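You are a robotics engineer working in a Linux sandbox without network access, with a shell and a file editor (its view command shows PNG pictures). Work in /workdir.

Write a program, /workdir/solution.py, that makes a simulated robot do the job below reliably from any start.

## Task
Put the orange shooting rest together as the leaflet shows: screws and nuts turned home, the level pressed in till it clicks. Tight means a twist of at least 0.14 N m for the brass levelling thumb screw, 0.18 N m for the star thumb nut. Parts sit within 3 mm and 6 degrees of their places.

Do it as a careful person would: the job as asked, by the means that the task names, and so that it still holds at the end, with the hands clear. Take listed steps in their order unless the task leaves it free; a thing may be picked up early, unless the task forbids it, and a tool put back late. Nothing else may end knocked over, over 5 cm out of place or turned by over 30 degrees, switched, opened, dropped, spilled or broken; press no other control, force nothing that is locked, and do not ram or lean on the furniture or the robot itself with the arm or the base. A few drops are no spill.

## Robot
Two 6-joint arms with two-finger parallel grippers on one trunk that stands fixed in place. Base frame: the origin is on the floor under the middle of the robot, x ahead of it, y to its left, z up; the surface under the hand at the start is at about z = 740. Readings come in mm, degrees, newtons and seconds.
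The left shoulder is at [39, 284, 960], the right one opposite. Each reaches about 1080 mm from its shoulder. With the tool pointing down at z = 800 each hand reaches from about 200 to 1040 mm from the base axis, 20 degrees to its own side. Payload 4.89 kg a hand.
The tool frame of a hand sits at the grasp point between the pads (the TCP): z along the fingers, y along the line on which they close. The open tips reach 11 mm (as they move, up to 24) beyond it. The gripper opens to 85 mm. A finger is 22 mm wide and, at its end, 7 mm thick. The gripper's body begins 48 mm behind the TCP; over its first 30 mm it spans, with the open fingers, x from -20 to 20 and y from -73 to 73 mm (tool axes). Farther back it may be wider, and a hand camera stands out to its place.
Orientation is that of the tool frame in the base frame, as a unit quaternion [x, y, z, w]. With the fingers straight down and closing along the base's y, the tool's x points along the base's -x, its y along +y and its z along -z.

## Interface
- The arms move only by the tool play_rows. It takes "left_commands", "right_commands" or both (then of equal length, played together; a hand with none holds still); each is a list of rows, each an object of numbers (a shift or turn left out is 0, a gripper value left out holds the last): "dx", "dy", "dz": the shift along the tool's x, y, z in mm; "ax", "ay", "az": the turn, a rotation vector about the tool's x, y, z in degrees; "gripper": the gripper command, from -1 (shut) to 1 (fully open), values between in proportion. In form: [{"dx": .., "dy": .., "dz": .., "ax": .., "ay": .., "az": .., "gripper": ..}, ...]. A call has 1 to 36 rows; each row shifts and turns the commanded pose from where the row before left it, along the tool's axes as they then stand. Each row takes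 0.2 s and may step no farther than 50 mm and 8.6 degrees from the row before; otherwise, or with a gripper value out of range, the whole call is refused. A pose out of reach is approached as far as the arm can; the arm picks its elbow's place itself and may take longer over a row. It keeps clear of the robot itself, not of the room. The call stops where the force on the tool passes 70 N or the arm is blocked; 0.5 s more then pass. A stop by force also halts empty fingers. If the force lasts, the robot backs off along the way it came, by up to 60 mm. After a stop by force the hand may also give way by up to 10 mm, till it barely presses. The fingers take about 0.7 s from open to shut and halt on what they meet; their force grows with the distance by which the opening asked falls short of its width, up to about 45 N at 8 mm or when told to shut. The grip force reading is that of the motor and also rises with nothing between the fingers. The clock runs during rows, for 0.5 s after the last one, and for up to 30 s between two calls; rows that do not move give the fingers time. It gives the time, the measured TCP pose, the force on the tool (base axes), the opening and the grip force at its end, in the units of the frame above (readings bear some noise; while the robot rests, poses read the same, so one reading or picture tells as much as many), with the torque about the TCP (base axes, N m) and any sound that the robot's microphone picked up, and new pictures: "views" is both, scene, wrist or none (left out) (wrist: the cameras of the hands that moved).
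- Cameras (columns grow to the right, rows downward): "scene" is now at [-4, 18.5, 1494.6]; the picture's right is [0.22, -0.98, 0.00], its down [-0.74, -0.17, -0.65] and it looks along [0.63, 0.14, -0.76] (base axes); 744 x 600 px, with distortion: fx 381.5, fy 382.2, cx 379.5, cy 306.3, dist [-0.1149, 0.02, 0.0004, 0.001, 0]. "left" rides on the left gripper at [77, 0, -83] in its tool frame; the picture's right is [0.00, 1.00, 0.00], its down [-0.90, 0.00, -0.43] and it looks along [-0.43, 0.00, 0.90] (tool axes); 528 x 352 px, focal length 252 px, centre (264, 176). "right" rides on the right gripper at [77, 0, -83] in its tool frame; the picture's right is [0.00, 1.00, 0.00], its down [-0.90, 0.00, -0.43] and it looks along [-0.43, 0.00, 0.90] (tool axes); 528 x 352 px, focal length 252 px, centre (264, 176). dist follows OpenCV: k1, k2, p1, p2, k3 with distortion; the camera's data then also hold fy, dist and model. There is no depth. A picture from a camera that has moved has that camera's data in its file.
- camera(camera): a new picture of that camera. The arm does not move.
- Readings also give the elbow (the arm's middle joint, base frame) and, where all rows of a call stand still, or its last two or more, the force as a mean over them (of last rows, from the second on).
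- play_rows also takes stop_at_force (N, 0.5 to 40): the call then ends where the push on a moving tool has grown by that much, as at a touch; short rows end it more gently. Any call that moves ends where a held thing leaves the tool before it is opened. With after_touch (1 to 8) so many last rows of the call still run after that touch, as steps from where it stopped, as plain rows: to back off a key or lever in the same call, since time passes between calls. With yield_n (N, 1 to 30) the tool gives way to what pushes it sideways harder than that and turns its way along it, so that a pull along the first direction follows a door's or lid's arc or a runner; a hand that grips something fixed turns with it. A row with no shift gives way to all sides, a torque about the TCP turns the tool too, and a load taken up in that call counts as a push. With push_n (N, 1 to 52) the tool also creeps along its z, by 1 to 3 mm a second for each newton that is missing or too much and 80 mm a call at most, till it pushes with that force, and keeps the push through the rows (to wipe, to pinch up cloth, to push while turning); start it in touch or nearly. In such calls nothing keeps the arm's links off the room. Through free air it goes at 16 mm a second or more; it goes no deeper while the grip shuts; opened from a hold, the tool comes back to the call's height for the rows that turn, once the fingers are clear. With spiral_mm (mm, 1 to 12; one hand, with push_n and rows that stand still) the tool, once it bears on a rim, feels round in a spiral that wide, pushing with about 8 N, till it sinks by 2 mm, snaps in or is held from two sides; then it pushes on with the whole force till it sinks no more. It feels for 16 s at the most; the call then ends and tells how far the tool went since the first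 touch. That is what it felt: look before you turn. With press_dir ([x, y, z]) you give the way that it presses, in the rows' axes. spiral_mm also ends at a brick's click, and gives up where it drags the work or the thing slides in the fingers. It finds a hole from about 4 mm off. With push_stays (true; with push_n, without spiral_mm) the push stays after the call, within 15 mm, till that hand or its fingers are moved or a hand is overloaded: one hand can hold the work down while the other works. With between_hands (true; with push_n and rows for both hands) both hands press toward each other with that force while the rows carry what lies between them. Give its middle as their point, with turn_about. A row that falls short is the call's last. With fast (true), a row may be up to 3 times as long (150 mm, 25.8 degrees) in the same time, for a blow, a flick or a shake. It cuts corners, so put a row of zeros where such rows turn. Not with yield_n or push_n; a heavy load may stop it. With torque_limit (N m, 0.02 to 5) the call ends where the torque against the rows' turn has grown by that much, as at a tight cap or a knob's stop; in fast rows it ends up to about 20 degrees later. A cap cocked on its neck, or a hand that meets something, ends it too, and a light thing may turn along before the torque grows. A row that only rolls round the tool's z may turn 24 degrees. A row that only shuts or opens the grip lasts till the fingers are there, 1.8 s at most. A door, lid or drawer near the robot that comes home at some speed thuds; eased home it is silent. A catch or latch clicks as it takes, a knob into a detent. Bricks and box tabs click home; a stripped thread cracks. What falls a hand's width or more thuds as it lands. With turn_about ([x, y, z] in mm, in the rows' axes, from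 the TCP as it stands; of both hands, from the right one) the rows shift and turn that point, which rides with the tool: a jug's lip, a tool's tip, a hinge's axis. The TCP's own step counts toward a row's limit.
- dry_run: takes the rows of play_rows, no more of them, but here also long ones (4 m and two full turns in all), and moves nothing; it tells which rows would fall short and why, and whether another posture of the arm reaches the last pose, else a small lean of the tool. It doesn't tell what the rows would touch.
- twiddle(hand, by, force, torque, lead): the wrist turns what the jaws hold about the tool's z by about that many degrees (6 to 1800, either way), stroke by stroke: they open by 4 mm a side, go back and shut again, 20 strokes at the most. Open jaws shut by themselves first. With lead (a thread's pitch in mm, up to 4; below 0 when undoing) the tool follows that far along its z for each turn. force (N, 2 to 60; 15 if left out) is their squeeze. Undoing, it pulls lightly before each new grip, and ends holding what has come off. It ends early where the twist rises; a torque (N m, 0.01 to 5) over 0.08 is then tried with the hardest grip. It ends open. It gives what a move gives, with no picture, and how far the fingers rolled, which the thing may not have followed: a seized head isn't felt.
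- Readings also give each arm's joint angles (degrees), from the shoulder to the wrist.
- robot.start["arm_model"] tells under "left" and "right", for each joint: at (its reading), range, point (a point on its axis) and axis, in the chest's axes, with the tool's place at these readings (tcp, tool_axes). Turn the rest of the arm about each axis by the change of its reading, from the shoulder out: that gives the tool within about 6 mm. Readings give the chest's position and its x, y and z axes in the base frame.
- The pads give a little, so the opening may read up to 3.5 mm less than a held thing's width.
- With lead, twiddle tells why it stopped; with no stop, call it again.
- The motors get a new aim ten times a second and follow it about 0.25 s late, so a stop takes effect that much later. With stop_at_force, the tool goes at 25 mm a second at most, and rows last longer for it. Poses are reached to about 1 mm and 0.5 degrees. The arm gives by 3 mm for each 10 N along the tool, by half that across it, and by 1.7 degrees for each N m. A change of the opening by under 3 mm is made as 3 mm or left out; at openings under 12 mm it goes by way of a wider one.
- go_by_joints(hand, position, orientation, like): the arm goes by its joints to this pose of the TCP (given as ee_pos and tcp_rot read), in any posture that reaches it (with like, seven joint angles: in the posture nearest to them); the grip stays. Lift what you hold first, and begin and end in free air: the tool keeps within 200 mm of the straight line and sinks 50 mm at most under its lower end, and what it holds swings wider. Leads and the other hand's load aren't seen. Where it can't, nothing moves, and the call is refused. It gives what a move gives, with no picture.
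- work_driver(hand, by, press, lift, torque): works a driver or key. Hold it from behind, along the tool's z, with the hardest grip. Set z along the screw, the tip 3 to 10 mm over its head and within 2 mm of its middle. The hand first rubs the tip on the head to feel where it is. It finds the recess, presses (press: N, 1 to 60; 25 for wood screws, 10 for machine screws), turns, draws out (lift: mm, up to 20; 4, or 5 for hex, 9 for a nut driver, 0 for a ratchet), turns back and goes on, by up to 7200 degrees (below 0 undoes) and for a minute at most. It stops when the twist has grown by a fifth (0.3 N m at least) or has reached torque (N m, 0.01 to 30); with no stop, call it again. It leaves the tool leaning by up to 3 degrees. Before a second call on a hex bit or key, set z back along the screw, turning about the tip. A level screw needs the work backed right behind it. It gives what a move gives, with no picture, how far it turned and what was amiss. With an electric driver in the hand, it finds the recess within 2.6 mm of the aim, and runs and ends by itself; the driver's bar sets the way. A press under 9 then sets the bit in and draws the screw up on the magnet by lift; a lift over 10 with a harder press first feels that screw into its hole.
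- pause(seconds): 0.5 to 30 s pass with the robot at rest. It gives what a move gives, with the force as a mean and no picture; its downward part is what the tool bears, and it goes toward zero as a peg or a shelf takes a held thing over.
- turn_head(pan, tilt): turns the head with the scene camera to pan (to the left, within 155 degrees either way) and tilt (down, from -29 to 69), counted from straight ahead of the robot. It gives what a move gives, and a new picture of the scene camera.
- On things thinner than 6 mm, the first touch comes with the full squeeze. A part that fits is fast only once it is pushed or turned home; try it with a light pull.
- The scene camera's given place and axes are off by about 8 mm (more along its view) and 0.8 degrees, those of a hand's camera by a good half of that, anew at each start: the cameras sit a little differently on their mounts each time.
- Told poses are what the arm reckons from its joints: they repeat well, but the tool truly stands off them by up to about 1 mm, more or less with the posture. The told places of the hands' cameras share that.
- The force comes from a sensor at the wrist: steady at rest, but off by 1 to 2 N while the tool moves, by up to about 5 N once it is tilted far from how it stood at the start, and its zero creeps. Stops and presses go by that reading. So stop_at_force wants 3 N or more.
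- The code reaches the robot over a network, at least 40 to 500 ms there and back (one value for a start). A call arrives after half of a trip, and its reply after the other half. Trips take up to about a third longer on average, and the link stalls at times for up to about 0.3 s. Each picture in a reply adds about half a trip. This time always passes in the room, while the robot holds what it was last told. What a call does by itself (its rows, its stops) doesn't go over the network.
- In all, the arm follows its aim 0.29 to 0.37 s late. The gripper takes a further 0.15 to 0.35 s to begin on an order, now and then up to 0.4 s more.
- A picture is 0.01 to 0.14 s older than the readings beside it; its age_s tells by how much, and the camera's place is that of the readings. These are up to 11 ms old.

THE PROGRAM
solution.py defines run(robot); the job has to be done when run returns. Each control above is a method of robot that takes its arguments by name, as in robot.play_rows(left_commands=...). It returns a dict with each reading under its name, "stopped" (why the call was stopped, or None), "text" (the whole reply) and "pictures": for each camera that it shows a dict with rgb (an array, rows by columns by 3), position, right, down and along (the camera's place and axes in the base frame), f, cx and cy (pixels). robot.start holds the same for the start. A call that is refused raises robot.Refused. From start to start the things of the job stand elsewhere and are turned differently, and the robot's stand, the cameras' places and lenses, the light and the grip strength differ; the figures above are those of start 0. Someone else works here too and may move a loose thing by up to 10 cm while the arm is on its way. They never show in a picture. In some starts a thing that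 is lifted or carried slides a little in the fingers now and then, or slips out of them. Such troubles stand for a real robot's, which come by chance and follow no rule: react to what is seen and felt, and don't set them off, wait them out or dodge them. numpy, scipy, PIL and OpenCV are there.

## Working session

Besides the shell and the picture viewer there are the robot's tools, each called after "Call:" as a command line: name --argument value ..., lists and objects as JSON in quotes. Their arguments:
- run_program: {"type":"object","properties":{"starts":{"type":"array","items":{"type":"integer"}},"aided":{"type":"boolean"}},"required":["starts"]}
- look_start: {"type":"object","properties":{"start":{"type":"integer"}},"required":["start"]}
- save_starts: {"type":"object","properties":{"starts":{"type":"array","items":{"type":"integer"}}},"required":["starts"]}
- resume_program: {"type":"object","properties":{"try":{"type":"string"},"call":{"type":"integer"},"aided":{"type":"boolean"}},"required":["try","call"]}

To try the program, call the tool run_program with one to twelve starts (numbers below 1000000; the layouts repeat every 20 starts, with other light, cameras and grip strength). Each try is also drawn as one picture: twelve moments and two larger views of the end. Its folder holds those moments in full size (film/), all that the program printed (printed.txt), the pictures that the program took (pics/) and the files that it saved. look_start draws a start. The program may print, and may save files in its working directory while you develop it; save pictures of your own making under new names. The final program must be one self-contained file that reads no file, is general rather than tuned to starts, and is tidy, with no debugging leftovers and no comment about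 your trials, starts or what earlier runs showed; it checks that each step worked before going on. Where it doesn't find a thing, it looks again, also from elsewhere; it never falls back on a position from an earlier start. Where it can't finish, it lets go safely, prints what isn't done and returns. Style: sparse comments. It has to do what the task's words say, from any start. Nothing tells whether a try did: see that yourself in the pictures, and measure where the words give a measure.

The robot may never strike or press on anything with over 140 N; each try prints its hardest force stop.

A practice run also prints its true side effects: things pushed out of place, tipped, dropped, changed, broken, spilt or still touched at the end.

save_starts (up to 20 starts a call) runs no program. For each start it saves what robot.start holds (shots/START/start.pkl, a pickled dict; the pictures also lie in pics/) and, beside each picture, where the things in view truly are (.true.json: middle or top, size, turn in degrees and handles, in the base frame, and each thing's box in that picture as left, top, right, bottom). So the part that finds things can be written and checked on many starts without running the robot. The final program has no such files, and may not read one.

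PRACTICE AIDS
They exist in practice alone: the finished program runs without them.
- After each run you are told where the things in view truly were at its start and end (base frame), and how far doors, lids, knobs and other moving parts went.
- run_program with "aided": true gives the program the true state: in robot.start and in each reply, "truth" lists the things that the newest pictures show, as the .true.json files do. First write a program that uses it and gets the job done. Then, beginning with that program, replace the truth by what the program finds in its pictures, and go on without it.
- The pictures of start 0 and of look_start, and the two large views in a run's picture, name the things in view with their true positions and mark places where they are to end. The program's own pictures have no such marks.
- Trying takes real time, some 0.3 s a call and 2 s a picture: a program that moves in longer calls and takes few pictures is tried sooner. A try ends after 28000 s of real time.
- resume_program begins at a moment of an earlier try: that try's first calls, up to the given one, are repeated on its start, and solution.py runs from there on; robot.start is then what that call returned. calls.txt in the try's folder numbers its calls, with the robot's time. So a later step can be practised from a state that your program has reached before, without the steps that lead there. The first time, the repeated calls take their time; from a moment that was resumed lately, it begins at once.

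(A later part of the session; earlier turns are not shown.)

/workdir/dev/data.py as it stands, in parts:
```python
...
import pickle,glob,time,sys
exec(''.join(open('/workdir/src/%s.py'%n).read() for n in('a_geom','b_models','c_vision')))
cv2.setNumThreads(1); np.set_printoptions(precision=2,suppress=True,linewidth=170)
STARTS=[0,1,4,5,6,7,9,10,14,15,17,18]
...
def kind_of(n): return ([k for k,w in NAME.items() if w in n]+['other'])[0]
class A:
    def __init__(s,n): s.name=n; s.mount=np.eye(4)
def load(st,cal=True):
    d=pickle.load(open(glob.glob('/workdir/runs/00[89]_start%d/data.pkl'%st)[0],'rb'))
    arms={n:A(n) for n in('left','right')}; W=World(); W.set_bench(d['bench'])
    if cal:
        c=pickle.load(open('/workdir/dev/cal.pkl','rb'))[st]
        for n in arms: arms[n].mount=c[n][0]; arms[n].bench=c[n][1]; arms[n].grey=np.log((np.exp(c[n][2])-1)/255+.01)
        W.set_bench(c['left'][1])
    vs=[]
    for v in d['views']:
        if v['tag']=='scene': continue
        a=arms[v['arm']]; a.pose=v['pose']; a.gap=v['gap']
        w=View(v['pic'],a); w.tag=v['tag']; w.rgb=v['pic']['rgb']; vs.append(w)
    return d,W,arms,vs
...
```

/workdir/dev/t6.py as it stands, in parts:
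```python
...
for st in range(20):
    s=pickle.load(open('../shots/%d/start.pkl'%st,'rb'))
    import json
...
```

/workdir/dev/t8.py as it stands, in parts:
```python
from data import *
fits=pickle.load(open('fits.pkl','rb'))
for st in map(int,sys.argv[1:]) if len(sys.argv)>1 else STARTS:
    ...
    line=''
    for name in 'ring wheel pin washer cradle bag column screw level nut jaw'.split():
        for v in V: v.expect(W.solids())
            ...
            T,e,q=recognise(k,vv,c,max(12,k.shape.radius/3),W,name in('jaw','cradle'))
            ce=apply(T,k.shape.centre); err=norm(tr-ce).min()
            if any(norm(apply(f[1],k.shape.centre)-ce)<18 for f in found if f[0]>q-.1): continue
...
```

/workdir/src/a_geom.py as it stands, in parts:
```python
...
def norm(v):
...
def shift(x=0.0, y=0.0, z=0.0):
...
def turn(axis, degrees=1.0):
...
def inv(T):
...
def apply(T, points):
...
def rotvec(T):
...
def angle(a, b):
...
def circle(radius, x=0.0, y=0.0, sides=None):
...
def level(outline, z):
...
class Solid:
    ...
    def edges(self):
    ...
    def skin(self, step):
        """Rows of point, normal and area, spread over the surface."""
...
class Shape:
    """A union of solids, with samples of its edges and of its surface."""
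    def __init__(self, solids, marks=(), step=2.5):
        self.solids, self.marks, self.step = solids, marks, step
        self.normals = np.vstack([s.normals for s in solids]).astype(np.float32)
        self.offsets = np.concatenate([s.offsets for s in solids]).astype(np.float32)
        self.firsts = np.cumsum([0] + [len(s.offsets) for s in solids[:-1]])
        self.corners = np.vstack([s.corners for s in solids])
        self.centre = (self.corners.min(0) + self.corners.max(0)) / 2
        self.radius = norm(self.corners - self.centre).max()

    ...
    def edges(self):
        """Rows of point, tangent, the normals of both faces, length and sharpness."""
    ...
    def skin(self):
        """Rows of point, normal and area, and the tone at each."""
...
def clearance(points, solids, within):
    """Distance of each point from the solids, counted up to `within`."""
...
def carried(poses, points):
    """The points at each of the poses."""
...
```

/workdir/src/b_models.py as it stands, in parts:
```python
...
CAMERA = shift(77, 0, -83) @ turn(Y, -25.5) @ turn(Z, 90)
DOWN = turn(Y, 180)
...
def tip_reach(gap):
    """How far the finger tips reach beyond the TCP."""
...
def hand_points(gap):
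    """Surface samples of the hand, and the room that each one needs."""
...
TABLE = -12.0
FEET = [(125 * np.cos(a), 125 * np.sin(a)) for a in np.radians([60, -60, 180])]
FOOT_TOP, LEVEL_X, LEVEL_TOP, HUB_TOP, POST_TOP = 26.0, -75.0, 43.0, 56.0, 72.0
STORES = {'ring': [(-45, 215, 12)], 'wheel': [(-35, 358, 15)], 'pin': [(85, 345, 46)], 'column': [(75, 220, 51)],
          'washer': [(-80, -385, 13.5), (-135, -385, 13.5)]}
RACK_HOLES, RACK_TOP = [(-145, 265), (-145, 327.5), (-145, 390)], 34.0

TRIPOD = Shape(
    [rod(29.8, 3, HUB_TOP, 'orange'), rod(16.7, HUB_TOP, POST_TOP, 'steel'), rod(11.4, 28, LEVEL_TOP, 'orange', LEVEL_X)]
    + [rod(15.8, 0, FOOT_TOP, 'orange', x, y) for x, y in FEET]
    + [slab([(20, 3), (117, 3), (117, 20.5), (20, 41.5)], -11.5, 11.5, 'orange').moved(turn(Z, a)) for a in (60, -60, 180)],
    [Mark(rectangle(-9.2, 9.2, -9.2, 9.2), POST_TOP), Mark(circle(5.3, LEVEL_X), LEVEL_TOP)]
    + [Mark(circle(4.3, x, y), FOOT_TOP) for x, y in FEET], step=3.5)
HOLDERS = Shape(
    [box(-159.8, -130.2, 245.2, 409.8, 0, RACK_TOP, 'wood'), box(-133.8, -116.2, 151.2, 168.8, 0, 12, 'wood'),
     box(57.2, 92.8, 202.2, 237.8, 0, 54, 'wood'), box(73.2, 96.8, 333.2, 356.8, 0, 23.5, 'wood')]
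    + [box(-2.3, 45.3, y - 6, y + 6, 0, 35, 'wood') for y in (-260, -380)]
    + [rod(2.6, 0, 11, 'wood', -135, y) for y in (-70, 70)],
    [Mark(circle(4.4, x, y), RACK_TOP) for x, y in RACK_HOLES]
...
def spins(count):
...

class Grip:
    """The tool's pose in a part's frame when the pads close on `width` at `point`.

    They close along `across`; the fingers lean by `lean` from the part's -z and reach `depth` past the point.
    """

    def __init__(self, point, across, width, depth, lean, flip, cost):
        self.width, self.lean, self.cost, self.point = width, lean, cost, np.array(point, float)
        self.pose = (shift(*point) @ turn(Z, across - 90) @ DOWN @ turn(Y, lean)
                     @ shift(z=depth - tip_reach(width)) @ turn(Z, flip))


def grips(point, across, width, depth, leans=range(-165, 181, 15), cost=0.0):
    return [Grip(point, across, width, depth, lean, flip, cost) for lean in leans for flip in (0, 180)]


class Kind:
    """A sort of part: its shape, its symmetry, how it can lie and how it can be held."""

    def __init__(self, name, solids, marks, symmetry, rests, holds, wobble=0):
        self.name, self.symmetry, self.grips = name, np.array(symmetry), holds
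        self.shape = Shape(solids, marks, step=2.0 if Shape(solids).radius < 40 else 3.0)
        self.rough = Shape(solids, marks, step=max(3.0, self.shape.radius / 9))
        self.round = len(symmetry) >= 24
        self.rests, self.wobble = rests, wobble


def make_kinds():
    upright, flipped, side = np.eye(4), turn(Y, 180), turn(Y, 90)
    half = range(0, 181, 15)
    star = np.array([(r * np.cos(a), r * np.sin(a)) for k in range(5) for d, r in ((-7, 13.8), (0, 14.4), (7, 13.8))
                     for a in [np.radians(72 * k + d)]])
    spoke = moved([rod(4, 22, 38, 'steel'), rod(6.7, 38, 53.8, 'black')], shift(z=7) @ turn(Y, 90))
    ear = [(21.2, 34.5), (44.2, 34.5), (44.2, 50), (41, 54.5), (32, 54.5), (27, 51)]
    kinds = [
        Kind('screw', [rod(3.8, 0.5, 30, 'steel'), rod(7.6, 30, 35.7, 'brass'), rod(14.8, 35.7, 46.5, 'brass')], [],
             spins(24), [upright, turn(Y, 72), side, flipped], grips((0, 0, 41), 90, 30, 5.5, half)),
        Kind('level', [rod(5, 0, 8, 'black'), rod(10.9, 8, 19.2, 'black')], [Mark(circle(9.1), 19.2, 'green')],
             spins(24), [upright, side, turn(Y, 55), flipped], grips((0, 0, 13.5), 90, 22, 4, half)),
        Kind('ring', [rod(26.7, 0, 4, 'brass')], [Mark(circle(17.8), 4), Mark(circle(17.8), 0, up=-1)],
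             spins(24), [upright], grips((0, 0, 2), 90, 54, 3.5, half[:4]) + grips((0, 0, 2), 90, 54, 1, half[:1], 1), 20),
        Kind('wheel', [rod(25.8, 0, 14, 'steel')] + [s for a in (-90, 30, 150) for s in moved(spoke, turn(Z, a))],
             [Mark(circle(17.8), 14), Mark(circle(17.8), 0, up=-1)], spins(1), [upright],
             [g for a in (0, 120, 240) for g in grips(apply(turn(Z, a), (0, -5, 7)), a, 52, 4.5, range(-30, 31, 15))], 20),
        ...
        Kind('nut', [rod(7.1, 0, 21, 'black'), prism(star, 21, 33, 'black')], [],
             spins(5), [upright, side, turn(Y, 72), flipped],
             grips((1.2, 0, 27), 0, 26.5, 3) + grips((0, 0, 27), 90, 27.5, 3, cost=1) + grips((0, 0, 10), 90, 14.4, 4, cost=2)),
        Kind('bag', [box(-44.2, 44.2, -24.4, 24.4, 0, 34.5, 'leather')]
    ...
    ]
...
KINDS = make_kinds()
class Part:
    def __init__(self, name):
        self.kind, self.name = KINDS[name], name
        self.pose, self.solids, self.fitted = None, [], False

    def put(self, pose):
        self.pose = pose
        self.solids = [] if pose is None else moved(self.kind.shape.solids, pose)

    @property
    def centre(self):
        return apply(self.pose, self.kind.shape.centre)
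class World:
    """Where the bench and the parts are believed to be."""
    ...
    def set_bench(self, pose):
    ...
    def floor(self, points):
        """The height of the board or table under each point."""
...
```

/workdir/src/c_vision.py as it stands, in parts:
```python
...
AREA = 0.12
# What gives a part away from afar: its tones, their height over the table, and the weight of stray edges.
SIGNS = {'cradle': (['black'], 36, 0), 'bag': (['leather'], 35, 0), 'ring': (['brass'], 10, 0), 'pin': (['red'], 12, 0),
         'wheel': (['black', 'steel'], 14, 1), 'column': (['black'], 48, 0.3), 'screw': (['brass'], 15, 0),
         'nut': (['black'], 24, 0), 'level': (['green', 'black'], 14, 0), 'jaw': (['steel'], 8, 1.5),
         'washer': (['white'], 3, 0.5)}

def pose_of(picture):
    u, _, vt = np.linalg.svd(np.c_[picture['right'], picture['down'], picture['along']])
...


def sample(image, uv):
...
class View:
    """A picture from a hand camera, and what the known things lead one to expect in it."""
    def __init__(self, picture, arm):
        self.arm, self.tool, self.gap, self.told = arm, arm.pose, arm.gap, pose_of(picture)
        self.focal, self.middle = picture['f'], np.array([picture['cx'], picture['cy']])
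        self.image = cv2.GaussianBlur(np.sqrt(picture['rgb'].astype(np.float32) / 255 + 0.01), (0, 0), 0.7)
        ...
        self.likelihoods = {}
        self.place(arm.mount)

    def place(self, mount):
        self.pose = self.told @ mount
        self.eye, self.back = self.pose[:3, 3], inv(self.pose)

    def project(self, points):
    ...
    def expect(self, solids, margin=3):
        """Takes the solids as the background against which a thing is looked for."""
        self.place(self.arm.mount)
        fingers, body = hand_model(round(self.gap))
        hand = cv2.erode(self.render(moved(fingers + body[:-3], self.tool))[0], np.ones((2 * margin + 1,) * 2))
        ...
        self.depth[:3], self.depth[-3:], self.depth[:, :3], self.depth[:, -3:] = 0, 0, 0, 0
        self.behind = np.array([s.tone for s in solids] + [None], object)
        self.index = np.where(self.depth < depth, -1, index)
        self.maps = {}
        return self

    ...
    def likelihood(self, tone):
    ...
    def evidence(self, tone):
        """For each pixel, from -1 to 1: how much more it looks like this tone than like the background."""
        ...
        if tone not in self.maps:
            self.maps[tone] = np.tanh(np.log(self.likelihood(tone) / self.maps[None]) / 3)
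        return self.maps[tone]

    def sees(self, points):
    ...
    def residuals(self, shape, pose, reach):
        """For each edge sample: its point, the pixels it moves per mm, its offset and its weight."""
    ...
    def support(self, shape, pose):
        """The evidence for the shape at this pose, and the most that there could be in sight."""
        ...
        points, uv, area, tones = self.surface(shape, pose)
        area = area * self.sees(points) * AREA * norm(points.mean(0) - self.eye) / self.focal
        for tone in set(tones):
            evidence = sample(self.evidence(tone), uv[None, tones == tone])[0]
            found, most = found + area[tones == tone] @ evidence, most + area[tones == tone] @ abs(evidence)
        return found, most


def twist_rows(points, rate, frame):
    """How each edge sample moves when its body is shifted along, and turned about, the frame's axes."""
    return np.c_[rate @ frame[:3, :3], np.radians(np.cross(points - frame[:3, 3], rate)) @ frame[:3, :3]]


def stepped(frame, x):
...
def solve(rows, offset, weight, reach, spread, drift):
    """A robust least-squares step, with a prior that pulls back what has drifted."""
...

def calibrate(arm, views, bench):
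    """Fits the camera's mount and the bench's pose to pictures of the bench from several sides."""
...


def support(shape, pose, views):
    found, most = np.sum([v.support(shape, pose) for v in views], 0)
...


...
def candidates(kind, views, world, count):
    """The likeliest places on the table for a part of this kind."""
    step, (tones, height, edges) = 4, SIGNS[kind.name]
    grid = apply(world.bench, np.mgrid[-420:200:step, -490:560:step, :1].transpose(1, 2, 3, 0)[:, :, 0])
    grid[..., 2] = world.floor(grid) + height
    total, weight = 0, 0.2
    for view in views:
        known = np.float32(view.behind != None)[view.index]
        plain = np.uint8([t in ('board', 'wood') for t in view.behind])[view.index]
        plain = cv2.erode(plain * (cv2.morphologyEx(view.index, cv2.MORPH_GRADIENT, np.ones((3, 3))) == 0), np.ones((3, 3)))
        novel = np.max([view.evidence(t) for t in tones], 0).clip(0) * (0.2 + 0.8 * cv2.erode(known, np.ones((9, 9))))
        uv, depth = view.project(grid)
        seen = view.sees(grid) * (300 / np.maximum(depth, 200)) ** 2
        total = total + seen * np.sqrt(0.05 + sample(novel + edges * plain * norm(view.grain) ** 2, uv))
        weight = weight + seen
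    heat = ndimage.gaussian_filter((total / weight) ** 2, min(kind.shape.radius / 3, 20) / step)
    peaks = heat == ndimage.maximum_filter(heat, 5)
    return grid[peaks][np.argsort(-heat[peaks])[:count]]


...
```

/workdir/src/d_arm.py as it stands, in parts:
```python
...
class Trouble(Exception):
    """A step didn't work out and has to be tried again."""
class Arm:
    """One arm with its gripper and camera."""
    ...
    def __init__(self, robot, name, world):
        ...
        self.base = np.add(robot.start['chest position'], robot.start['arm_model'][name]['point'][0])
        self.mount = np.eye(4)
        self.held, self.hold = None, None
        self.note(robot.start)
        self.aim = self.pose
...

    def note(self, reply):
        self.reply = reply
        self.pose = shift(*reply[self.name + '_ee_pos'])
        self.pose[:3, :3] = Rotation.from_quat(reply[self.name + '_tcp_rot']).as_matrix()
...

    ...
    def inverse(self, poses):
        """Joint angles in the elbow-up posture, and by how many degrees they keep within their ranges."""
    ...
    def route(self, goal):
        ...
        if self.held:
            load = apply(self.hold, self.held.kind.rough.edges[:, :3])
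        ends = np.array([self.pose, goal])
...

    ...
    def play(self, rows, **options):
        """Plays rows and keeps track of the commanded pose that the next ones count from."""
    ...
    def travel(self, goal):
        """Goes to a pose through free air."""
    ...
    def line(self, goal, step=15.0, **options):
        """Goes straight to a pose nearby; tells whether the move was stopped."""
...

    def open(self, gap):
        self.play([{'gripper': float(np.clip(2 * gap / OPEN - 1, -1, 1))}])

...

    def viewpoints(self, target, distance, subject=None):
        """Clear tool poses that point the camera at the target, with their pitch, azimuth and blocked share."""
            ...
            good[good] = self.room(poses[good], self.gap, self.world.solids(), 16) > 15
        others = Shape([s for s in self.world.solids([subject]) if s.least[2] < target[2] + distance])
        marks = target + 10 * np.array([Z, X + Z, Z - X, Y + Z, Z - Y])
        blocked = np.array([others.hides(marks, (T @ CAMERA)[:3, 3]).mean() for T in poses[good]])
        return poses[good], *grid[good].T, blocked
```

```bash
cd /workdir && python3 - <<'EOF'
s=open('src/a_geom.py').read()
s=s.replace("        self.centre = (self.corners.min(0) + self.corners.max(0)) / 2\n","        self.centre = np.average([s.centre for s in solids], 0, [np.prod(s.most - s.least) for s in solids])\n")
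open('src/a_geom.py','w').write(s)
s=open('src/c_vision.py').read()
s=s.replace("""        self.arm, self.tool, self.gap, self.told = arm, arm.pose, arm.gap, pose_of(picture)
""","""        self.arm, self.tool, self.gap, self.told = arm, arm.pose, arm.gap, pose_of(picture)
""")
s=s.replace("""        self.place(arm.mount)

    def place(self, mount):
        self.pose = self.told @ mount
""","""        self.place()

    def place(self):
        self.pose = shift(*self.arm.bias) @ self.told @ self.arm.mount
""").replace("        self.place(self.arm.mount)\n","        self.place()\n")
s=s.replace("""        self.behind = np.array([s.tone for s in solids] + [None], object)
        self.index = np.where(self.depth < depth, -1, index)
""","""        self.behind = np.array([s.tone for s in solids] + ['black', None], object)
        self.index = np.where(hand < depth, len(solids), index).astype(np.int16)
""")
s=s.replace("""            self.maps[tone] = np.tanh(np.log(self.likelihood(tone) / self.maps[None]) / 3)
""","""            evidence = np.tanh(np.log(self.likelihood(tone) / self.maps[None]) / 3)
            self.maps[tone] = np.minimum(evidence, np.float32(np.where(self.behind == None, 0.25, 1))[self.index])
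""")
s=s.replace("""            found, most = found + area[tones == tone] @ evidence, most + area[tones == tone] @ abs(evidence)
        return found, most
""","""            found, most = found + area[tones == tone] @ evidence, most + area[tones == tone] @ abs(evidence)
        mask = np.zeros(self.depth.shape, np.uint8)
        for solid in shape.solids:
            cv2.fillConvexPoly(mask, cv2.convexHull(np.int32(self.project(apply(pose, solid.corners))[0] + 0.5)), 1)
        around = cv2.dilate(mask, np.ones((11, 11))) > cv2.dilate(mask, np.ones((5, 5)))
        spill = np.max([self.evidence(t)[around] for t in set(tones)] + [np.zeros(around.sum())], 0) ** 2
        return found - 0.3 * spill.sum(), most
""")
s=s.replace("""        area = area * self.sees(points) * AREA * norm(points.mean(0) - self.eye) / self.focal
""","""        area = area * self.sees(points) * AREA * norm(apply(pose, shape.centre) - self.eye) / self.focal
""")
a=s.index("def calibrate("); b=s.index("def support(shape")
s=s[:a]+'''def calibrate(arms, views, bench):
    """Fits the cameras' mounts, the arms' offsets and the bench's pose to pictures from many sides."""
    spread = [20, 20, 5, 0.01, 0.01, 3] + [3, 3, 5, 0.5, 0.5, 0.5, 0.3, 0.3, 0.3] * 2
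    x = np.zeros(len(spread))
    for reach in (14, 12, 10, 7, 5, 4, 3, 2, 2, 2):
        blocks = []
        for view, shape in itertools.product(views, (TRIPOD, HOLDERS)):
            view.place()
            points, rate, offset, weight = view.residuals(shape, stepped(bench, x), reach)
            own = np.c_[-twist_rows(points, rate, view.pose), -rate]
            rows = np.hstack([twist_rows(points, rate, stepped(bench, x))] + [own * (arm is view.arm) for arm in arms])
            blocks.append((rows, offset, weight * 60 / (60 + weight.sum())))
        x += solve(*map(np.concatenate, zip(*blocks)), reach, spread, x)
        for arm, own in zip(arms, x[6:].reshape(2, 9)):
            arm.mount, arm.bias = stepped(np.eye(4), own), own[6:].copy()
    return stepped(bench, x)


'''+s[b:]
s=s.replace("""    step, (tones, height, edges) = 4, SIGNS[kind.name]
""","""    step, (tones, heights, edges) = 4, SIGNS[kind.name]
""").replace("""    grid = apply(world.bench, np.mgrid[-420:200:step, -490:560:step, :1].transpose(1, 2, 3, 0)[:, :, 0])
    grid[..., 2] = world.floor(grid) + height
""","""    grid = apply(world.bench, np.moveaxis(np.mgrid[-420:200:step, -490:560:step, :len(heights)], 0, -1))
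    grid[..., 2] = world.floor(grid) + heights
""").replace("""        known = np.float32(view.behind != None)[view.index]
""","").replace(""".clip(0) * (0.2 + 0.8 * cv2.erode(known, np.ones((9, 9))))
""",""".clip(0) + edges * plain * norm(view.grain) ** 2
""").replace("""        total = total + seen * np.sqrt(0.05 + sample(novel + edges * plain * norm(view.grain) ** 2, uv))
        weight = weight + seen
    heat = ndimage.gaussian_filter((total / weight) ** 2, min(kind.shape.radius / 3, 20) / step)
""","""        total = total + seen * np.sqrt(0.05 + sample(novel, uv.reshape(len(uv), -1, 2)).reshape(seen.shape))
        weight = weight + seen
    heat = ndimage.gaussian_filter((total / weight) ** 2, np.array([1, 1, 0]) * min(kind.shape.radius / 3.5, 20) / step)
""")
a=s.index("SIGNS = {"); b=s.index("def pose_of(")
s=s[:a]+"""SIGNS = {'ring': (['brass'], [3], 0), 'wheel': (['black', 'steel'], [8], 1), 'pin': (['red'], [9], 0),
         'washer': (['white'], [3], 0.5), 'cradle': (['black'], [20, 38], 0), 'bag': (['leather'], [35], 0),
         'column': (['black'], [22, 54], 0.3), 'screw': (['brass'], [15, 45], 0), 'nut': (['black'], [12, 27], 0),
         'level': (['green', 'black'], [14], 0), 'jaw': (['steel'], [8], 1.5)}


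"""+s[b:]
open('src/c_vision.py','w').write(s)
s=open('src/b_models.py').read()
s=s.replace("'wheel': [(-35, 358, 15)], 'pin': [(85, 345, 46)], 'column': [(75, 220, 51)],\n          'washer'","'wheel': [(-35, 345, 15)], 'pin': [(85, 345, 60)],\n          'washer'")
open('src/b_models.py','w').write(s)
s=open('dev/data.py').read()
s=s.replace("s.mount=np.eye(4)","s.mount=np.eye(4); s.bias=np.zeros(3)").replace("arms[n].bench=c[n][1];","arms[n].bench=c[n][1]; arms[n].bias=c[n][3];")
open('dev/data.py','w').write(s)
EOF
cd dev && cat > t1.py <<'EOF'
from data import *
out={}
for st in STARTS:
    d,W,arms,vs=load(st,False); out[st]={}; t=time.time()
    cv=[v.expect([],16) for v in vs if v.tag in('cal','survey')]
    B=calibrate(list(arms.values()),cv,W.bench@shift(3,-4,0)); e=inv(W.bench)@B; W.set_bench(B)
    print(st,e[:3,3],rotvec(e)[2].round(2),*[np.r_[a.mount[:3,3],rotvec(a.mount),a.bias] for a in arms.values()],'%.1f'%(time.time()-t))
    for n,a in arms.items():
        cols=[np.median(np.log(v.rgb[v.expect(W.fixed).behind[v.index]=='board']+1.),0) for v in cv if v.arm is a and v.tag=='cal']
        out[st][n]=(a.mount,B,np.median(cols,0),a.bias)
pickle.dump(out,open('cal.pkl','wb'))
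EOF
python3 t1.py
sed -i 's/column screw level nut jaw/column screw nut level jaw/; s/ce=apply(T,k.shape.centre); err=norm(tr-ce).min()/ce=apply(T,k.shape.centre); err=norm(tr-apply(T,(k.shape.corners.min(0)+k.shape.corners.max(0))\/2)).min()-14*(name=="wheel")/' t8.py
(python3 t8.py 0 1 4 5 6 7 > /tmp/a.txt &  python3 t8.py 9 10 14 15 17 18 > /tmp/b.txt; wait); cat /tmp/a.txt /tmp/b.txt
```

```text
0 [0.6  0.56 1.39] 0.05 [-0.52  0.45 -1.17 -0.12  0.05  0.13 -0.18 -0.41 -0.16] [ 0.6  -2.28  8.87 -0.17 -0.34  0.09  0.18  0.41  0.16] 1.2
1 [-0.63 -0.23 -0.27] 0.01 [ 5.44 -1.57 -4.78 -0.06  0.08  0.07 -0.31  0.04 -0.19] [ 0.73 -4.03 -3.2   0.59 -0.09  0.51  0.31 -0.04  0.19] 1.0
4 [-0.12 -0.37  0.09] -0.05 [ 2.45  3.27  1.84 -0.1  -0.46 -0.06 -0.58  0.48 -0.1 ] [ 4.68 -1.72 -4.5   0.2   0.18 -0.01  0.58 -0.48  0.1 ] 1.0
5 [ 0.4  -0.84  0.89] -0.01 [ 3.2   2.85 13.54  0.21  0.13 -0.36 -0.02 -0.39 -0.19] [-3.86 -1.   -3.08  0.24  0.36  0.45  0.02  0.39  0.19] 1.2
6 [-0.37  0.63  1.24] -0.04 [-0.66  2.06 -0.27  0.69 -0.16 -0.03  0.22  0.46 -0.04] [-1.04 -3.03 -6.73  0.02 -0.03 -0.15 -0.22 -0.46  0.03] 1.3
7 [0.68 0.29 0.31] 0.04 [ 2.77 -0.31 -3.63  0.31  0.35 -0.42 -0.01 -0.18 -0.17] [-2.75  1.17 -0.17  0.02  0.21 -0.02  0.01  0.18  0.17] 0.9
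9 [ 0.73 -0.16  0.46] 0.04 [-2.93  1.01 -0.73 -0.07  0.05 -0.43 -0.29 -0.43 -0.26] [-2.12  0.4  -7.18 -0.02  0.36 -0.19  0.29  0.43  0.26] 0.8
10 [ 0.53 -0.1   0.6 ] -0.0 [ 3.68 -0.23 -8.25 -0.45 -0.04  0.21  0.13 -0.35 -0.06] [-2.6  -0.59  3.44  0.15 -0.1  -0.05 -0.13  0.35  0.05] 1.1
14 [-0.29  1.1   0.58] -0.08 [-1.05 -3.99  7.4   0.34 -0.25 -0.25  0.58  0.63 -0.04] [ 2.62  1.72  0.12 -0.25  0.47 -0.08 -0.58 -0.63  0.04] 1.0
15 [ 0.68 -0.16  0.23] 0.0 [-2.42 -0.08  1.8   0.06 -0.04 -0.11  0.38 -0.3  -0.06] [-3.6   6.01 -1.72 -0.46  0.08  0.05 -0.38  0.3   0.06] 0.9
17 [-0.73  0.17 -0.38] -0.03 [ 1.27  1.08  2.52 -0.    0.07  0.41 -0.16  0.03 -0.14] [ 1.29  3.83  1.9  -0.14 -0.13 -0.33  0.16 -0.03  0.14] 0.9
18 [-0.72  0.19  0.12] -0.01 [ 0.93 -4.5  -3.9   0.03  0.27  0.34  0.41  0.05  0.29] [ 1.22 -4.41  4.66  0.2   0.15 -0.1  -0.41 -0.05 -0.29] 1.1
0  ring: 0.86 wheel: 0.64 pin: 0.70 washer: 0.85 0.84 cradle: 0.69 bag: 0.64 column: 0.58 screw: 0.64 0.71 0.65 nut: 0.64 0.70 level: 0.74 jaw: 0.76 0.80 11s
1  ring: 0.88 wheel: 0.65 pin: 0.70 washer: 0.86 0.87 cradle: 0.66 bag: 0.65 column: (-0.10@434) (0.00@341) (0.01@279) 0.52 screw: 0.65 0.71 0.66 nut: 0.63 (0.09@144) 0.41 (-0.08@117) (0.29@341) (0.19@305) level: 0.71 jaw: 0.69 0.56 13s
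4  ring: 0.84 wheel: 0.56 pin: 0.63 washer: 0.88 0.88 cradle: 0.73 bag: 0.65 column: 0.70 screw: 0.51 0.47 0.62 (-0.17@160) (-0.00@73) (-0.24@608) (0.15@127) nut: 0.69 (0.28@293) (0.09@166) 0.60 level: 0.74 jaw: 0.71 0.69 11s
5  ring: 0.87 wheel: 0.64 pin: 0.71 washer: 0.88 0.88 cradle: 0.75 bag: 0.73 column: (-0.00@520) (0.05@138) (-0.00@531) (-0.23@473) (-0.09@307) screw: 0.65 0.69 0.69 nut: 0.79 0.73 level: 0.73 jaw: 0.82 0.76 11s
6  ring: 0.86 wheel: 0.55 pin: 0.58 washer: 0.88 0.89 cradle: 0.68 bag: 0.69 column: 0.61 screw: 0.54 0.61 0.51 nut: 0.67 (0.17@95) (0.26@48) 0.45 (0.06@402) (-0.21@219) level: 0.65 jaw: 0.87 0.75 11s
7  ring: 0.84 wheel: 0.58 pin: 0.64 washer: 0.88 0.88 cradle: 0.75 bag: 0.71 column: (0.26@503) 0.57 screw: 0.62 0.66 0.59 nut: 0.72 0.69 level: (0.12@377) (0.07@215) (0.35@360) 0.76 jaw: 0.73 (0.32@63) (0.22@115) 0.50 12s
9  ring: 0.87 wheel: 0.65 pin: 0.71 washer: 0.89 0.89 cradle: 0.76 bag: 0.74 column: 0.69 screw: 0.71 0.74 0.78 nut: 0.73 0.74 level: 0.79 jaw: 0.79 0.81 11s
10  ring: 0.85 wheel: 0.58 pin: 0.64 washer: 0.87 0.88 cradle: 0.71 bag: 0.71 column: (0.07@438) (0.05@597) 0.56 screw: 0.66 0.68 0.55 nut: 0.63 (0.14@100) (0.22@123) 0.42 none (0.36@243) level: (0.07@511) (0.23@749) (0.14@478) 0.73 jaw: 0.75 0.76 12s
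14  ring: 0.87 wheel: 0.62 pin: 0.64 washer: 0.86 0.87 cradle: 0.80 bag: 0.72 column: 0.69 screw: 0.55 0.73 0.63 nut: 0.75 (0.19@128) (0.09@326) 0.65 level: 0.69 jaw: 0.82 (0.24@78) (0.19@97) (-0.27@259) 0.58 13s
15  ring: 0.86 wheel: 0.58 pin: 0.73 washer: 0.88 0.88 cradle: 0.69 bag: 0.71 column: (0.42@668) (0.27@499) 0.59 screw: 0.57 0.64 0.66 nut: (0.27@538) (0.24@547) (0.09@346) 0.68 0.48 level: (0.22@343) (0.10@145) 0.72 jaw: 0.77 0.76 12s
17  ring: 0.88 wheel: 0.65 pin: 0.75 washer: 0.85 0.86 cradle: 0.75 bag: 0.72 column: (0.12@669) (0.16@672) 0.58 screw: 0.74 0.63 0.63 nut: (0.25@443) 0.65 (0.10@389) 0.71 level: (0.04@584) 0.83 jaw: 0.67 0.77 12s
18  ring: 0.85 wheel: 0.68 pin: 0.67 washer: 0.86 0.87 cradle: 0.67 bag: 0.68 column: (0.12@617) 0.69 screw: 0.70 0.73 0.69 nut: 0.67 0.68 level: (0.12@416) 0.78 jaw: 0.76 (0.23@87) 0.59 10s
```

```bash
cd /workdir && python3 - <<'EOF'
s=open('src/b_models.py').read()
a=s.index("class Grip:"); b=s.index("def make_kinds")
s=s[:a]+'''class Grip:
    """The tool's pose in a part's frame when the pads close on `width` at `point`.

    They close along `across`; the fingers lean by `lean` from the part's -z, reach `depth` past the point
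    and stand `aside` from it.
    """

    def __init__(self, point, across, width, depth, lean, aside, flip, cost):
        self.width, self.lean, self.cost, self.point = width, lean, cost, np.array(point, float)
        self.opening = min(round(width) + 13, 85)
        self.pose = (shift(*point) @ turn(Z, across - 90) @ DOWN @ turn(Y, lean)
                     @ shift(aside, 0, depth - tip_reach(width)) @ turn(Z, flip))


def grips(point, across, width, depth, leans=range(-165, 181, 15), cost=0.0, asides=(0,)):
    return [Grip(point, across, width, depth, lean, aside, flip, cost + abs(aside) / 4)
            for lean in leans for aside in asides for flip in (0, 180) if lean or not aside]


class Kind:
    """A sort of part: its shape, its symmetry, how it can lie and how it can be held."""

    def __init__(self, name, solids, marks, symmetry, rests, holds, wobble=0):
        self.name, self.symmetry, self.holds = name, np.array(symmetry), holds
        self.shape = Shape(solids, marks, step=2.0 if Shape(solids).radius < 40 else 3.0)
        self.rough = Shape(solids, marks, step=max(3.0, self.shape.radius / 9))
        self.rests, self.wobble = rests, wobble

    @functools.cached_property
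    def grips(self):
        """The holds in which the open hand can come in without touching the part."""
        def clear(grip):
            points, needs = hand_points(grip.opening)
            way = np.array([grip.pose @ shift(z=-back) for back in (0, 8, 20, 35)])
            return (clearance(carried(way, points), self.shape.solids, 8) - needs / 2).min() > 0.3
        return [grip for grip in self.holds if clear(grip)]

    @functools.cached_property
    def points(self):
        return np.vstack([self.rough.edges[:, :3], self.rough.skin[0][:, :3]])

    def misfit(self, pose, place):
        """How far, in mm and degrees, a pose is from a place."""
        if len(self.symmetry) < 24:
            turned = min(norm(rotvec(inv(place) @ pose @ s)) for s in self.symmetry)
        else:
            turned = angle(pose[:3, 2], place[:3, 2])
        return norm(apply(pose, self.shape.centre) - apply(place, self.shape.centre)), turned


'''+s[b:]
s=s.replace("grips((0, 0, 41), 90, 30, 5.5, half))","grips((0, 0, 41), 90, 30, 6, half, asides=(0, 5)))")
s=s.replace("grips((0, 0, 13.5), 90, 22, 4, half))","grips((0, 0, 13.5), 90, 22, 4, half, asides=(0, -6, 6))\n             + grips((0, 0, 11), 90, 22, 2.5, half[6:], 1, (0, -6, 6)))")
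s=s.replace("spins(5), [upright, side, turn(Y, 72), flipped],","spins(5), [upright, turn(Y, -90), turn(Y, -72), flipped],")
s=s.replace("grips((1.2, 0, 27), 0, 26.5, 3) + grips((0, 0, 27), 90, 27.5, 3, cost=1) + grips((0, 0, 10), 90, 14.4, 4, cost=2)),",
 "grips((1.2, 0, 27), 0, 26.5, 2.5, half[:1]) + grips((0, 0, 27), 90, 27.5, 3, cost=1)\n             + grips((0, 0, 9), 90, 14.4, 3, cost=2)),")
s=s.replace('''    def put(self, pose):
        self.pose = pose
''','''    def put(self, pose):
        if pose is not None and len(self.kind.symmetry) == 24:
            across = np.cross(Z, pose[:3, 2]) if abs(pose[2, 2]) < 0.99 else Y
            pose = pose @ turn(Z, np.degrees(np.arctan2(-across @ pose[:3, 0], across @ pose[:3, 1])))
        self.pose = pose
''')
s=s.replace("self.pose, self.solids, self.fitted = None, [], False","self.pose, self.solids, self.seat = None, [], None")
open('src/b_models.py','w').write(s)
s=open('src/d_arm.py').read()
s=s.replace("""        self.mount = np.eye(4)
        self.held, self.hold = None, None
""","""        self.mount, self.bias, self.grey = np.eye(4), np.zeros(3), np.zeros(3)
        self.held, self.hold, self.grip = None, None, None
""").replace("self.pose = shift(*reply[self.name + '_ee_pos'])","self.pose = shift(*self.bias + reply[self.name + '_ee_pos'])")
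s=s.replace("load = apply(self.hold, self.held.kind.rough.edges[:, :3])","load = apply(self.hold, self.held.kind.points)")
s=s.replace('''    def open(self, gap):''','''    def settle(self, goal):
        for _ in range(3):
            self.line(goal)
            if norm(self.pose[:3, 3] - goal[:3, 3]) < 0.35:
                break

    def feel(self, way, steps, force=4.0):
        """Goes on along a direction by these steps, until it touches something; tells whether it did."""
        for first in range(0, len(steps), 36):
            poses = [shift(*way * d) @ self.aim for d in np.cumsum(steps[first:first + 36])]
            if self.play(self.rows(poses), stop_at_force=force)['stopped']:
                return True
        return False

    def look(self):
        return View(self.robot.camera(camera=self.name)['pictures'][self.name], self)

    def open(self, gap):''')
s=s.replace('''    def viewpoints(self, target, distance, subject=None):''','''    def viewpoints(self, target, distance, subject=None):''')
s=s.replace('''        others = Shape([s for s in self.world.solids([subject]) if s.least[2] < target[2] + distance])
''','''        others = Shape([s for s in self.world.solids([subject]) if s.least[2] < target[2] + distance
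                        and (s.normals @ target > s.offsets).any()])
''')
s+='''
    def view(self, target, distance, pitch, azimuth):
        """Takes a picture of the target from about this side."""
        poses, pitches, azimuths, _ = self.viewpoints(target, distance)
        return self.visit(poses, abs(pitches - pitch) / 10 + abs((azimuths - azimuth + 180) % 360 - 180) / 30)

    def view_anew(self, target, distance, earlier, subject=None):
        """Takes a picture of the target from a side that the earlier views don't cover."""
        for farther in (0, 50, 110):
            poses, pitches, _, blocked = self.viewpoints(target, distance + farther, subject)
            if len(poses) > 3:
                break
        if not len(poses):
            return None
        apart = [angle((poses @ CAMERA)[:, :3, 3] - target, v.eye - target) for v in earlier] or [42 - abs(pitches - 25)]
        effort = abs(self.inverse(poses)[0] - self.joints).max(1)
        return self.visit(poses, effort / 12 + 60 * blocked - np.minimum(np.min(apart, 0), 42))

    def visit(self, poses, costs):
        for pose in poses[np.argsort(costs)[:4]]:
            try:
                self.travel(pose)
                return self.look()
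            except Trouble:
                continue
        return None
'''
open('src/d_arm.py','w').write(s)
EOF
cat > src/e_plan.py <<'EOF'


# ---------------------------------------------------------------- planning the grips

BACK = 45.0
BLOCKED = 25.0


def lift_height(part, pose, world, room):
    """How far the part has to rise from a pose to have this much room all round."""
    solids, points = world.solids([part]), apply(pose, part.kind.points)
    heights = np.arange(0, 130, 1.0 if room < 1 else 4.0)
    clear = clearance(points + heights[:, None, None] * Z, solids, room + 1).min(1) >= room
    return heights[np.argmax(clear)] if clear.any() else 60.0


def sweep_poses(tools, rise, turning):
    """The poses that the tool passes on its way in and out."""
    poses = [tools, tools @ shift(z=-18), tools @ shift(z=-BACK), shift(z=rise / 2) @ tools, shift(z=rise) @ tools]
    return poses, [tools @ turn(Z, a) for a in range(20, 360, 20) if turning]


def hand_room(arm, tools, grip, rise, turning, solids):
    way, round_ = sweep_poses(tools, rise, turning)
    return np.min([arm.room(tools, grip.width, solids, 6)]
                  + [arm.room(poses, grip.opening, solids, 6) for poses in way + round_], 0)


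def grip_costs(arm, part, pose, world, wanted=None, turning=False):
    """For each grip of the part at this pose, its cost and the tool pose that goes with it."""
    kind, rise = part.kind, lift_height(part, pose, world, 8)
    fast = world.solids([p for p in world.parts if p is part or not p.seat])
    loose = [s for p in world.parts if p is not part and not p.seat for s in p.solids]
    tools = pose @ kind.symmetry[:, None] @ np.array([g.pose for g in kind.grips])
    tilt = angle(tools[..., :3, 2], -Z)
    costs = np.where((tilt < 80) & (True if wanted is None else wanted),
                     [g.cost for g in kind.grips] + (tilt / 40) ** 2 + 6 * tools[..., 2, 1] ** 2, np.inf)
    live = np.isfinite(costs)
    margin = np.min([arm.inverse(poses)[1] for poses in sweep_poses(tools[live], rise, False)[0]], 0)
    roll = abs(arm.inverse(tools[live])[0][:, 5])
    costs[live] += np.where(margin > 0, np.maximum(0, 1 - margin / 15) ** 2 * 3 + (roll / 170) ** 2, np.inf)
    best, chosen = np.full(len(kind.grips), np.inf), tools[0].copy()
    widths = np.array([g.width for g in kind.grips])
    while True:
        spin, least = costs.argmin(0), costs.min(0)
        pending = least < best - 0.3
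        if not pending.any():
            return best, chosen
        for width in set(widths[pending]):
            g = np.nonzero(pending & (widths == width))[0]
            trial, grip, cost = tools[spin[g], g], kind.grips[g[0]], least[g]
            cost[arm.room(trial, width, fast, 2) < 0.7] = np.inf
            for solids, price in ((fast, np.inf), (loose, BLOCKED)):
                live = np.isfinite(cost)
                if live.any() and solids:
                    room = hand_room(arm, trial[live], grip, rise, turning, solids)
                    cost[live] += np.where(room < (0.7 if solids is fast else 2), price, np.maximum(0, 4 - room) / 4)
            better = cost < best[g]
            best[g[better]], chosen[g[better]] = cost[better], trial[better]
            costs[spin[g], g] = np.inf


def free_spots(part, world, wishes):
    """Clear places on the table or board, the nearest one to each wish."""
    spots = apply(world.bench, np.mgrid[-380:101:20, -420:421:20, :1].reshape(3, -1).T)
    spots = spots[norm(spots[:, :2] - [(0, 0)]) > 400]
    spots[:, 2] = world.floor(spots)
    ring = level(circle(part.kind.shape.radius + 14, sides=8), 0)
    even = np.ptp(world.floor(spots[:, None] + ring), axis=1) < 1
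    things = [s for s in world.solids([part]) if s.most[2] > world.bench[2, 3] + 5 or s.least[2] > world.bench[2, 3] + TABLE - 3
              and s.radius < 200]
    room = np.min([clearance(spots + (0, 0, z), things, 200) for z in (5, 18, 30, 50)], 0) - part.kind.shape.radius
    works = apply(world.bench, [(*foot, 0) for foot in FEET] + [(0, 0, 0)])
    room = np.minimum(room, norm((spots[:, None] - works)[..., :2]).min(1) - 85 - part.kind.shape.radius)
    cramped = np.where(even & (room > 12), 5 * np.maximum(0, 50 - room), np.inf)
    return spots[sorted({np.argmin(cramped + norm((spots - wish)[:, :2])) for wish in wishes})]


def resting(kind, attitude, spot):
    pose = shift(*spot) @ attitude @ shift(*-kind.shape.centre)
    return shift(z=spot[2] - apply(pose, kind.shape.corners)[:, 2].min()) @ pose


def stopovers(part, world, goal):
    """Places where the part can be set down for a new grip, each with its price."""
    kind, places = part.kind, []
    for point in STANDS.get(part.name, []):
        for s in kind.symmetry[:1]:
            pose = world.bench @ shift(*point) @ s
            above = apply(shift(z=6) @ pose, kind.points)
            if clearance(above, [s for p in world.parts if p is not part for s in p.solids], 5).min() > 2:
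                places.append((pose, 0))
    middle = np.array([min(world.bench[0, 3] - 230, 520), 0, 0])
    for spot in free_spots(part, world, [part.centre, middle, (middle + goal[:3, 3]) / 2]):
        for k in LAYS.get(part.name, []):
            rest = kind.rests[k]
            yaws = range(0, 360 if k else max(360 // len(kind.symmetry), 45), 45)
            places += [(resting(kind, turn(Z, yaw) @ rest, spot), 2 + 2 * bool(k)) for yaw in yaws]
    return places


def plan(arms, part, goals, world, wanted=None, turning=False):
    """The next move toward one of the goals: arm, grip, both tool poses, and the part's place after it."""
    def costs(pose, wanted=None, turning=False):
        return [np.array(k) for k in zip(*[grip_costs(arm, part, pose, world, wanted, turning) for arm in arms])]

    def hop(a, b):
        return (a[0] + b[0]).min() + 5

    start, ends = costs(part.pose), [costs(goal, wanted, turning) for goal in goals]
    ways = [(hop(start, end), end, goal) for end, goal in zip(ends, goals)]
    if min(way[0] for way in ways) % BLOCKED > 14 or not np.isfinite(min(way[0] for way in ways)):
        stops = []
        for pose, price in stopovers(part, world, goals[0]):
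            if price and ways and min(way[0] for way in ways) < 22:
                break
            stop = costs(pose)
            stops.append((stop, pose, price, price + min(hop(stop, end) for end in ends)))
            ways.append((hop(start, stop) + stops[-1][3], stop, pose))
        ways += [(hop(start, a) + price + hop(a, b) + onward, a, pose)
                 for a, pose, price, _ in stops for b, _, _, onward in stops if b is not a]
    total, end, place = min(ways, key=lambda way: way[0])
    if not np.isfinite(total):
        raise Trouble('no way to bring the %s there' % part.name)
    a, g = np.unravel_index(np.argmin(start[0] + end[0]), end[0].shape)
    return arms[a], part.kind.grips[g], start[1][a, g], end[1][a, g], place
EOF
python3 - <<'EOF'
s=open('/workdir/src/b_models.py').read()
a=s.index("STORES = {"); b=s.index("RACK_HOLES, RACK_TOP")
s=s[:a]+s[b:]
s=s.replace("RACK_HOLES, RACK_TOP = [(-145, 265), (-145, 327.5), (-145, 390)], 34.0\n","""RACK_HOLES, RACK_TOP = [(-145, 265), (-145, 327.5), (-145, 390)], 34.0
# Where a part stands in its holder, and in which of its rests it can be laid down.
STANDS = {'ring': [(-45, 215, 10)], 'wheel': [(-35, 345, 8)], 'pin': [(85, 345, 5.5)], 'column': [(75, 220, 3.5)],
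          'washer': [(-80, -385, 12), (-135, -385, 12)], 'screw': [(x, y, 4) for x, y in RACK_HOLES]}
LAYS = {'screw': [1], 'level': [0, 1], 'wheel': [0], 'column': [0, 1], 'cradle': [0], 'jaw': [0, 1], 'nut': [0, 1],
        'bag': [0, 1], 'pin': [1]}
""")
open('/workdir/src/b_models.py','w').write(s)
EOF
cat > dev/p1.py <<'EOF'
from data import *
exec(''.join(open('/workdir/src/%s.py'%n).read() for n in('d_arm','e_plan')))
fits=pickle.load(open('fits.pkl','rb'))
class R: pass
for k in KINDS.values(): print(k.name,len(k.grips),'/',len(k.holds),end='; ')
print()
for st in map(int,sys.argv[1:]):
    r=R(); r.start=pickle.load(open('../shots/%d/start.pkl'%st,'rb'))
    W=World(); W.set_bench(pickle.load(open('cal.pkl','rb'))[st]['left'][1]); B=W.bench
    arms=[Arm(r,n,W) for n in('left','right')]
    for p in W.parts:
        for (s,key),T in list(fits.items()):
            if s==st and kind_of(key[0])==p.name: p.put(T); del fits[s,key]; break
        if p.pose is None: p.put(B@shift(*STANDS[p.name][sum(q.pose is not None and q.name==p.name for q in W.parts)]))
    C=B@shift(z=87)
    seats=[B@shift(x,y,4) for x,y in FEET]+[B@shift(-75,0,35),B@shift(z=56),B@shift(z=60),B@shift(z=23.5),C]
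    seats+=[C@shift(0,68*k,38)@turn(Z,-90*k) for k in(1,-1)]+[C@shift(0,68*k,41.4) for k in(1,-1)]+[C@shift(0,68*k,44.4) for k in(1,-1)]+[C@shift(z=38)@turn(Z,90),C@shift(75.4,0,37.8)]
    for p,goal in zip(W.parts,seats):
        t=time.time(); line='%d %-7s'%(st,p.name); turning=p.name in('screw','nut')
        for i in range(4):
            try: a,g,t0,t1,pl=plan(arms,p,[goal],W,np.array([g.lean==0 and g.point[2]>20 for g in p.kind.grips]) if turning else None,turning)
            except Trouble as e: line+=str(e); break
            line+=' | %s w%.0f lean %d tilt %.0f>%.0f'%(a.name[0],g.width,g.lean,angle(t0[:3,2],-Z),angle(t1[:3,2],-Z))
            bl=[q.name for q in W.parts if q is not p and not q.seat and min(hand_room(a,t0[None],g,40,False,q.solids),hand_room(a,t1[None],g,40,turning and pl is goal,q.solids))<2]
            if bl: line+=' BLOCK '+str(bl)
            p.put(pl)
            if pl is goal: break
            line+=' at %s'%(inv(B)@pl)[:3,3].round()
        p.put(goal); p.seat=True
        print(line,'%.1fs'%(time.time()-t))
EOF
cd dev; python3 p1.py 4 9
```

```text
screw 50 / 50; level 116 / 116; ring 10 / 10; wheel 30 / 30; column 62 / 78; cradle 124 / 192; jaw 114 / 114; washer 10 / 10; nut 80 / 98; bag 36 / 48; pin 26 / 26; 
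4 screw  no way to bring the screw there 3.6s
4 screw   | l w30 lean 60 tilt 11>60 at [-145.  265.    4.] | r w30 lean 0 tilt 0>0 1.4s
4 screw   | l w30 lean 60 tilt 30>60 at [-145.  328.    4.] | l w30 lean 0 tilt 0>0 1.3s
4 level   | l w22 lean 0 tilt 1>0 0.8s
4 ring    | l w54 lean 0 tilt 0>0 0.5s
4 wheel   | l w52 lean 0 tilt 0>0 0.2s
4 column  | l w18 lean 15 tilt 15>15 0.2s
4 cradle  | r w57 lean 0 tilt 0>0 0.2s
4 jaw     | l w50 lean 0 tilt 0>0 0.2s
4 jaw     | r w50 lean 0 tilt 19>0 0.1s
4 washer no way to bring the washer there 0.7s
4 washer  | r w20 lean 0 tilt 0>0 0.2s
4 nut     | l w26 lean 0 tilt 0>0 0.3s
4 nut     | r w26 lean 0 tilt 1>0 0.2s
4 bag     | r w50 lean 0 tilt 0>0 0.1s
4 pin     | l w18 lean 30 tilt 30>30 0.1s
9 screw   | l w30 lean 60 tilt 19>60 at [-145.  265.    4.] | l w30 lean 0 tilt 0>0 1.4s
9 screw   | l w30 lean 15 tilt 58>15 at [-145.  265.    4.] | r w30 lean 0 tilt 0>0 1.4s
9 screw   | l w30 lean 0 tilt 72>0 BLOCK ['pin'] 0.3s
9 level  no way to bring the level there 6.0s
9 ring    | l w54 lean 0 tilt 1>0 0.8s
9 wheel   | l w52 lean 0 tilt 0>0 0.2s
9 column  | l w18 lean 0 tilt 0>0 0.2s
9 cradle  | r w57 lean 0 tilt 0>0 0.3s
9 jaw     | l w50 lean 0 tilt 16>0 0.2s
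9 jaw     | r w50 lean 0 tilt 18>0 0.2s
9 washer  | r w20 lean 0 tilt 1>0 0.4s
9 washer  | r w20 lean 0 tilt 2>0 0.4s
9 nut     | r w26 lean 0 tilt 1>0 0.3s
9 nut     | r w26 lean 0 tilt 1>0 0.3s
9 bag     | r w50 lean 0 tilt 1>0 0.1s
9 pin     | l w18 lean 0 tilt 0>0 0.1s<string>:330: RuntimeWarning: invalid value encountered in scalar remainder
```

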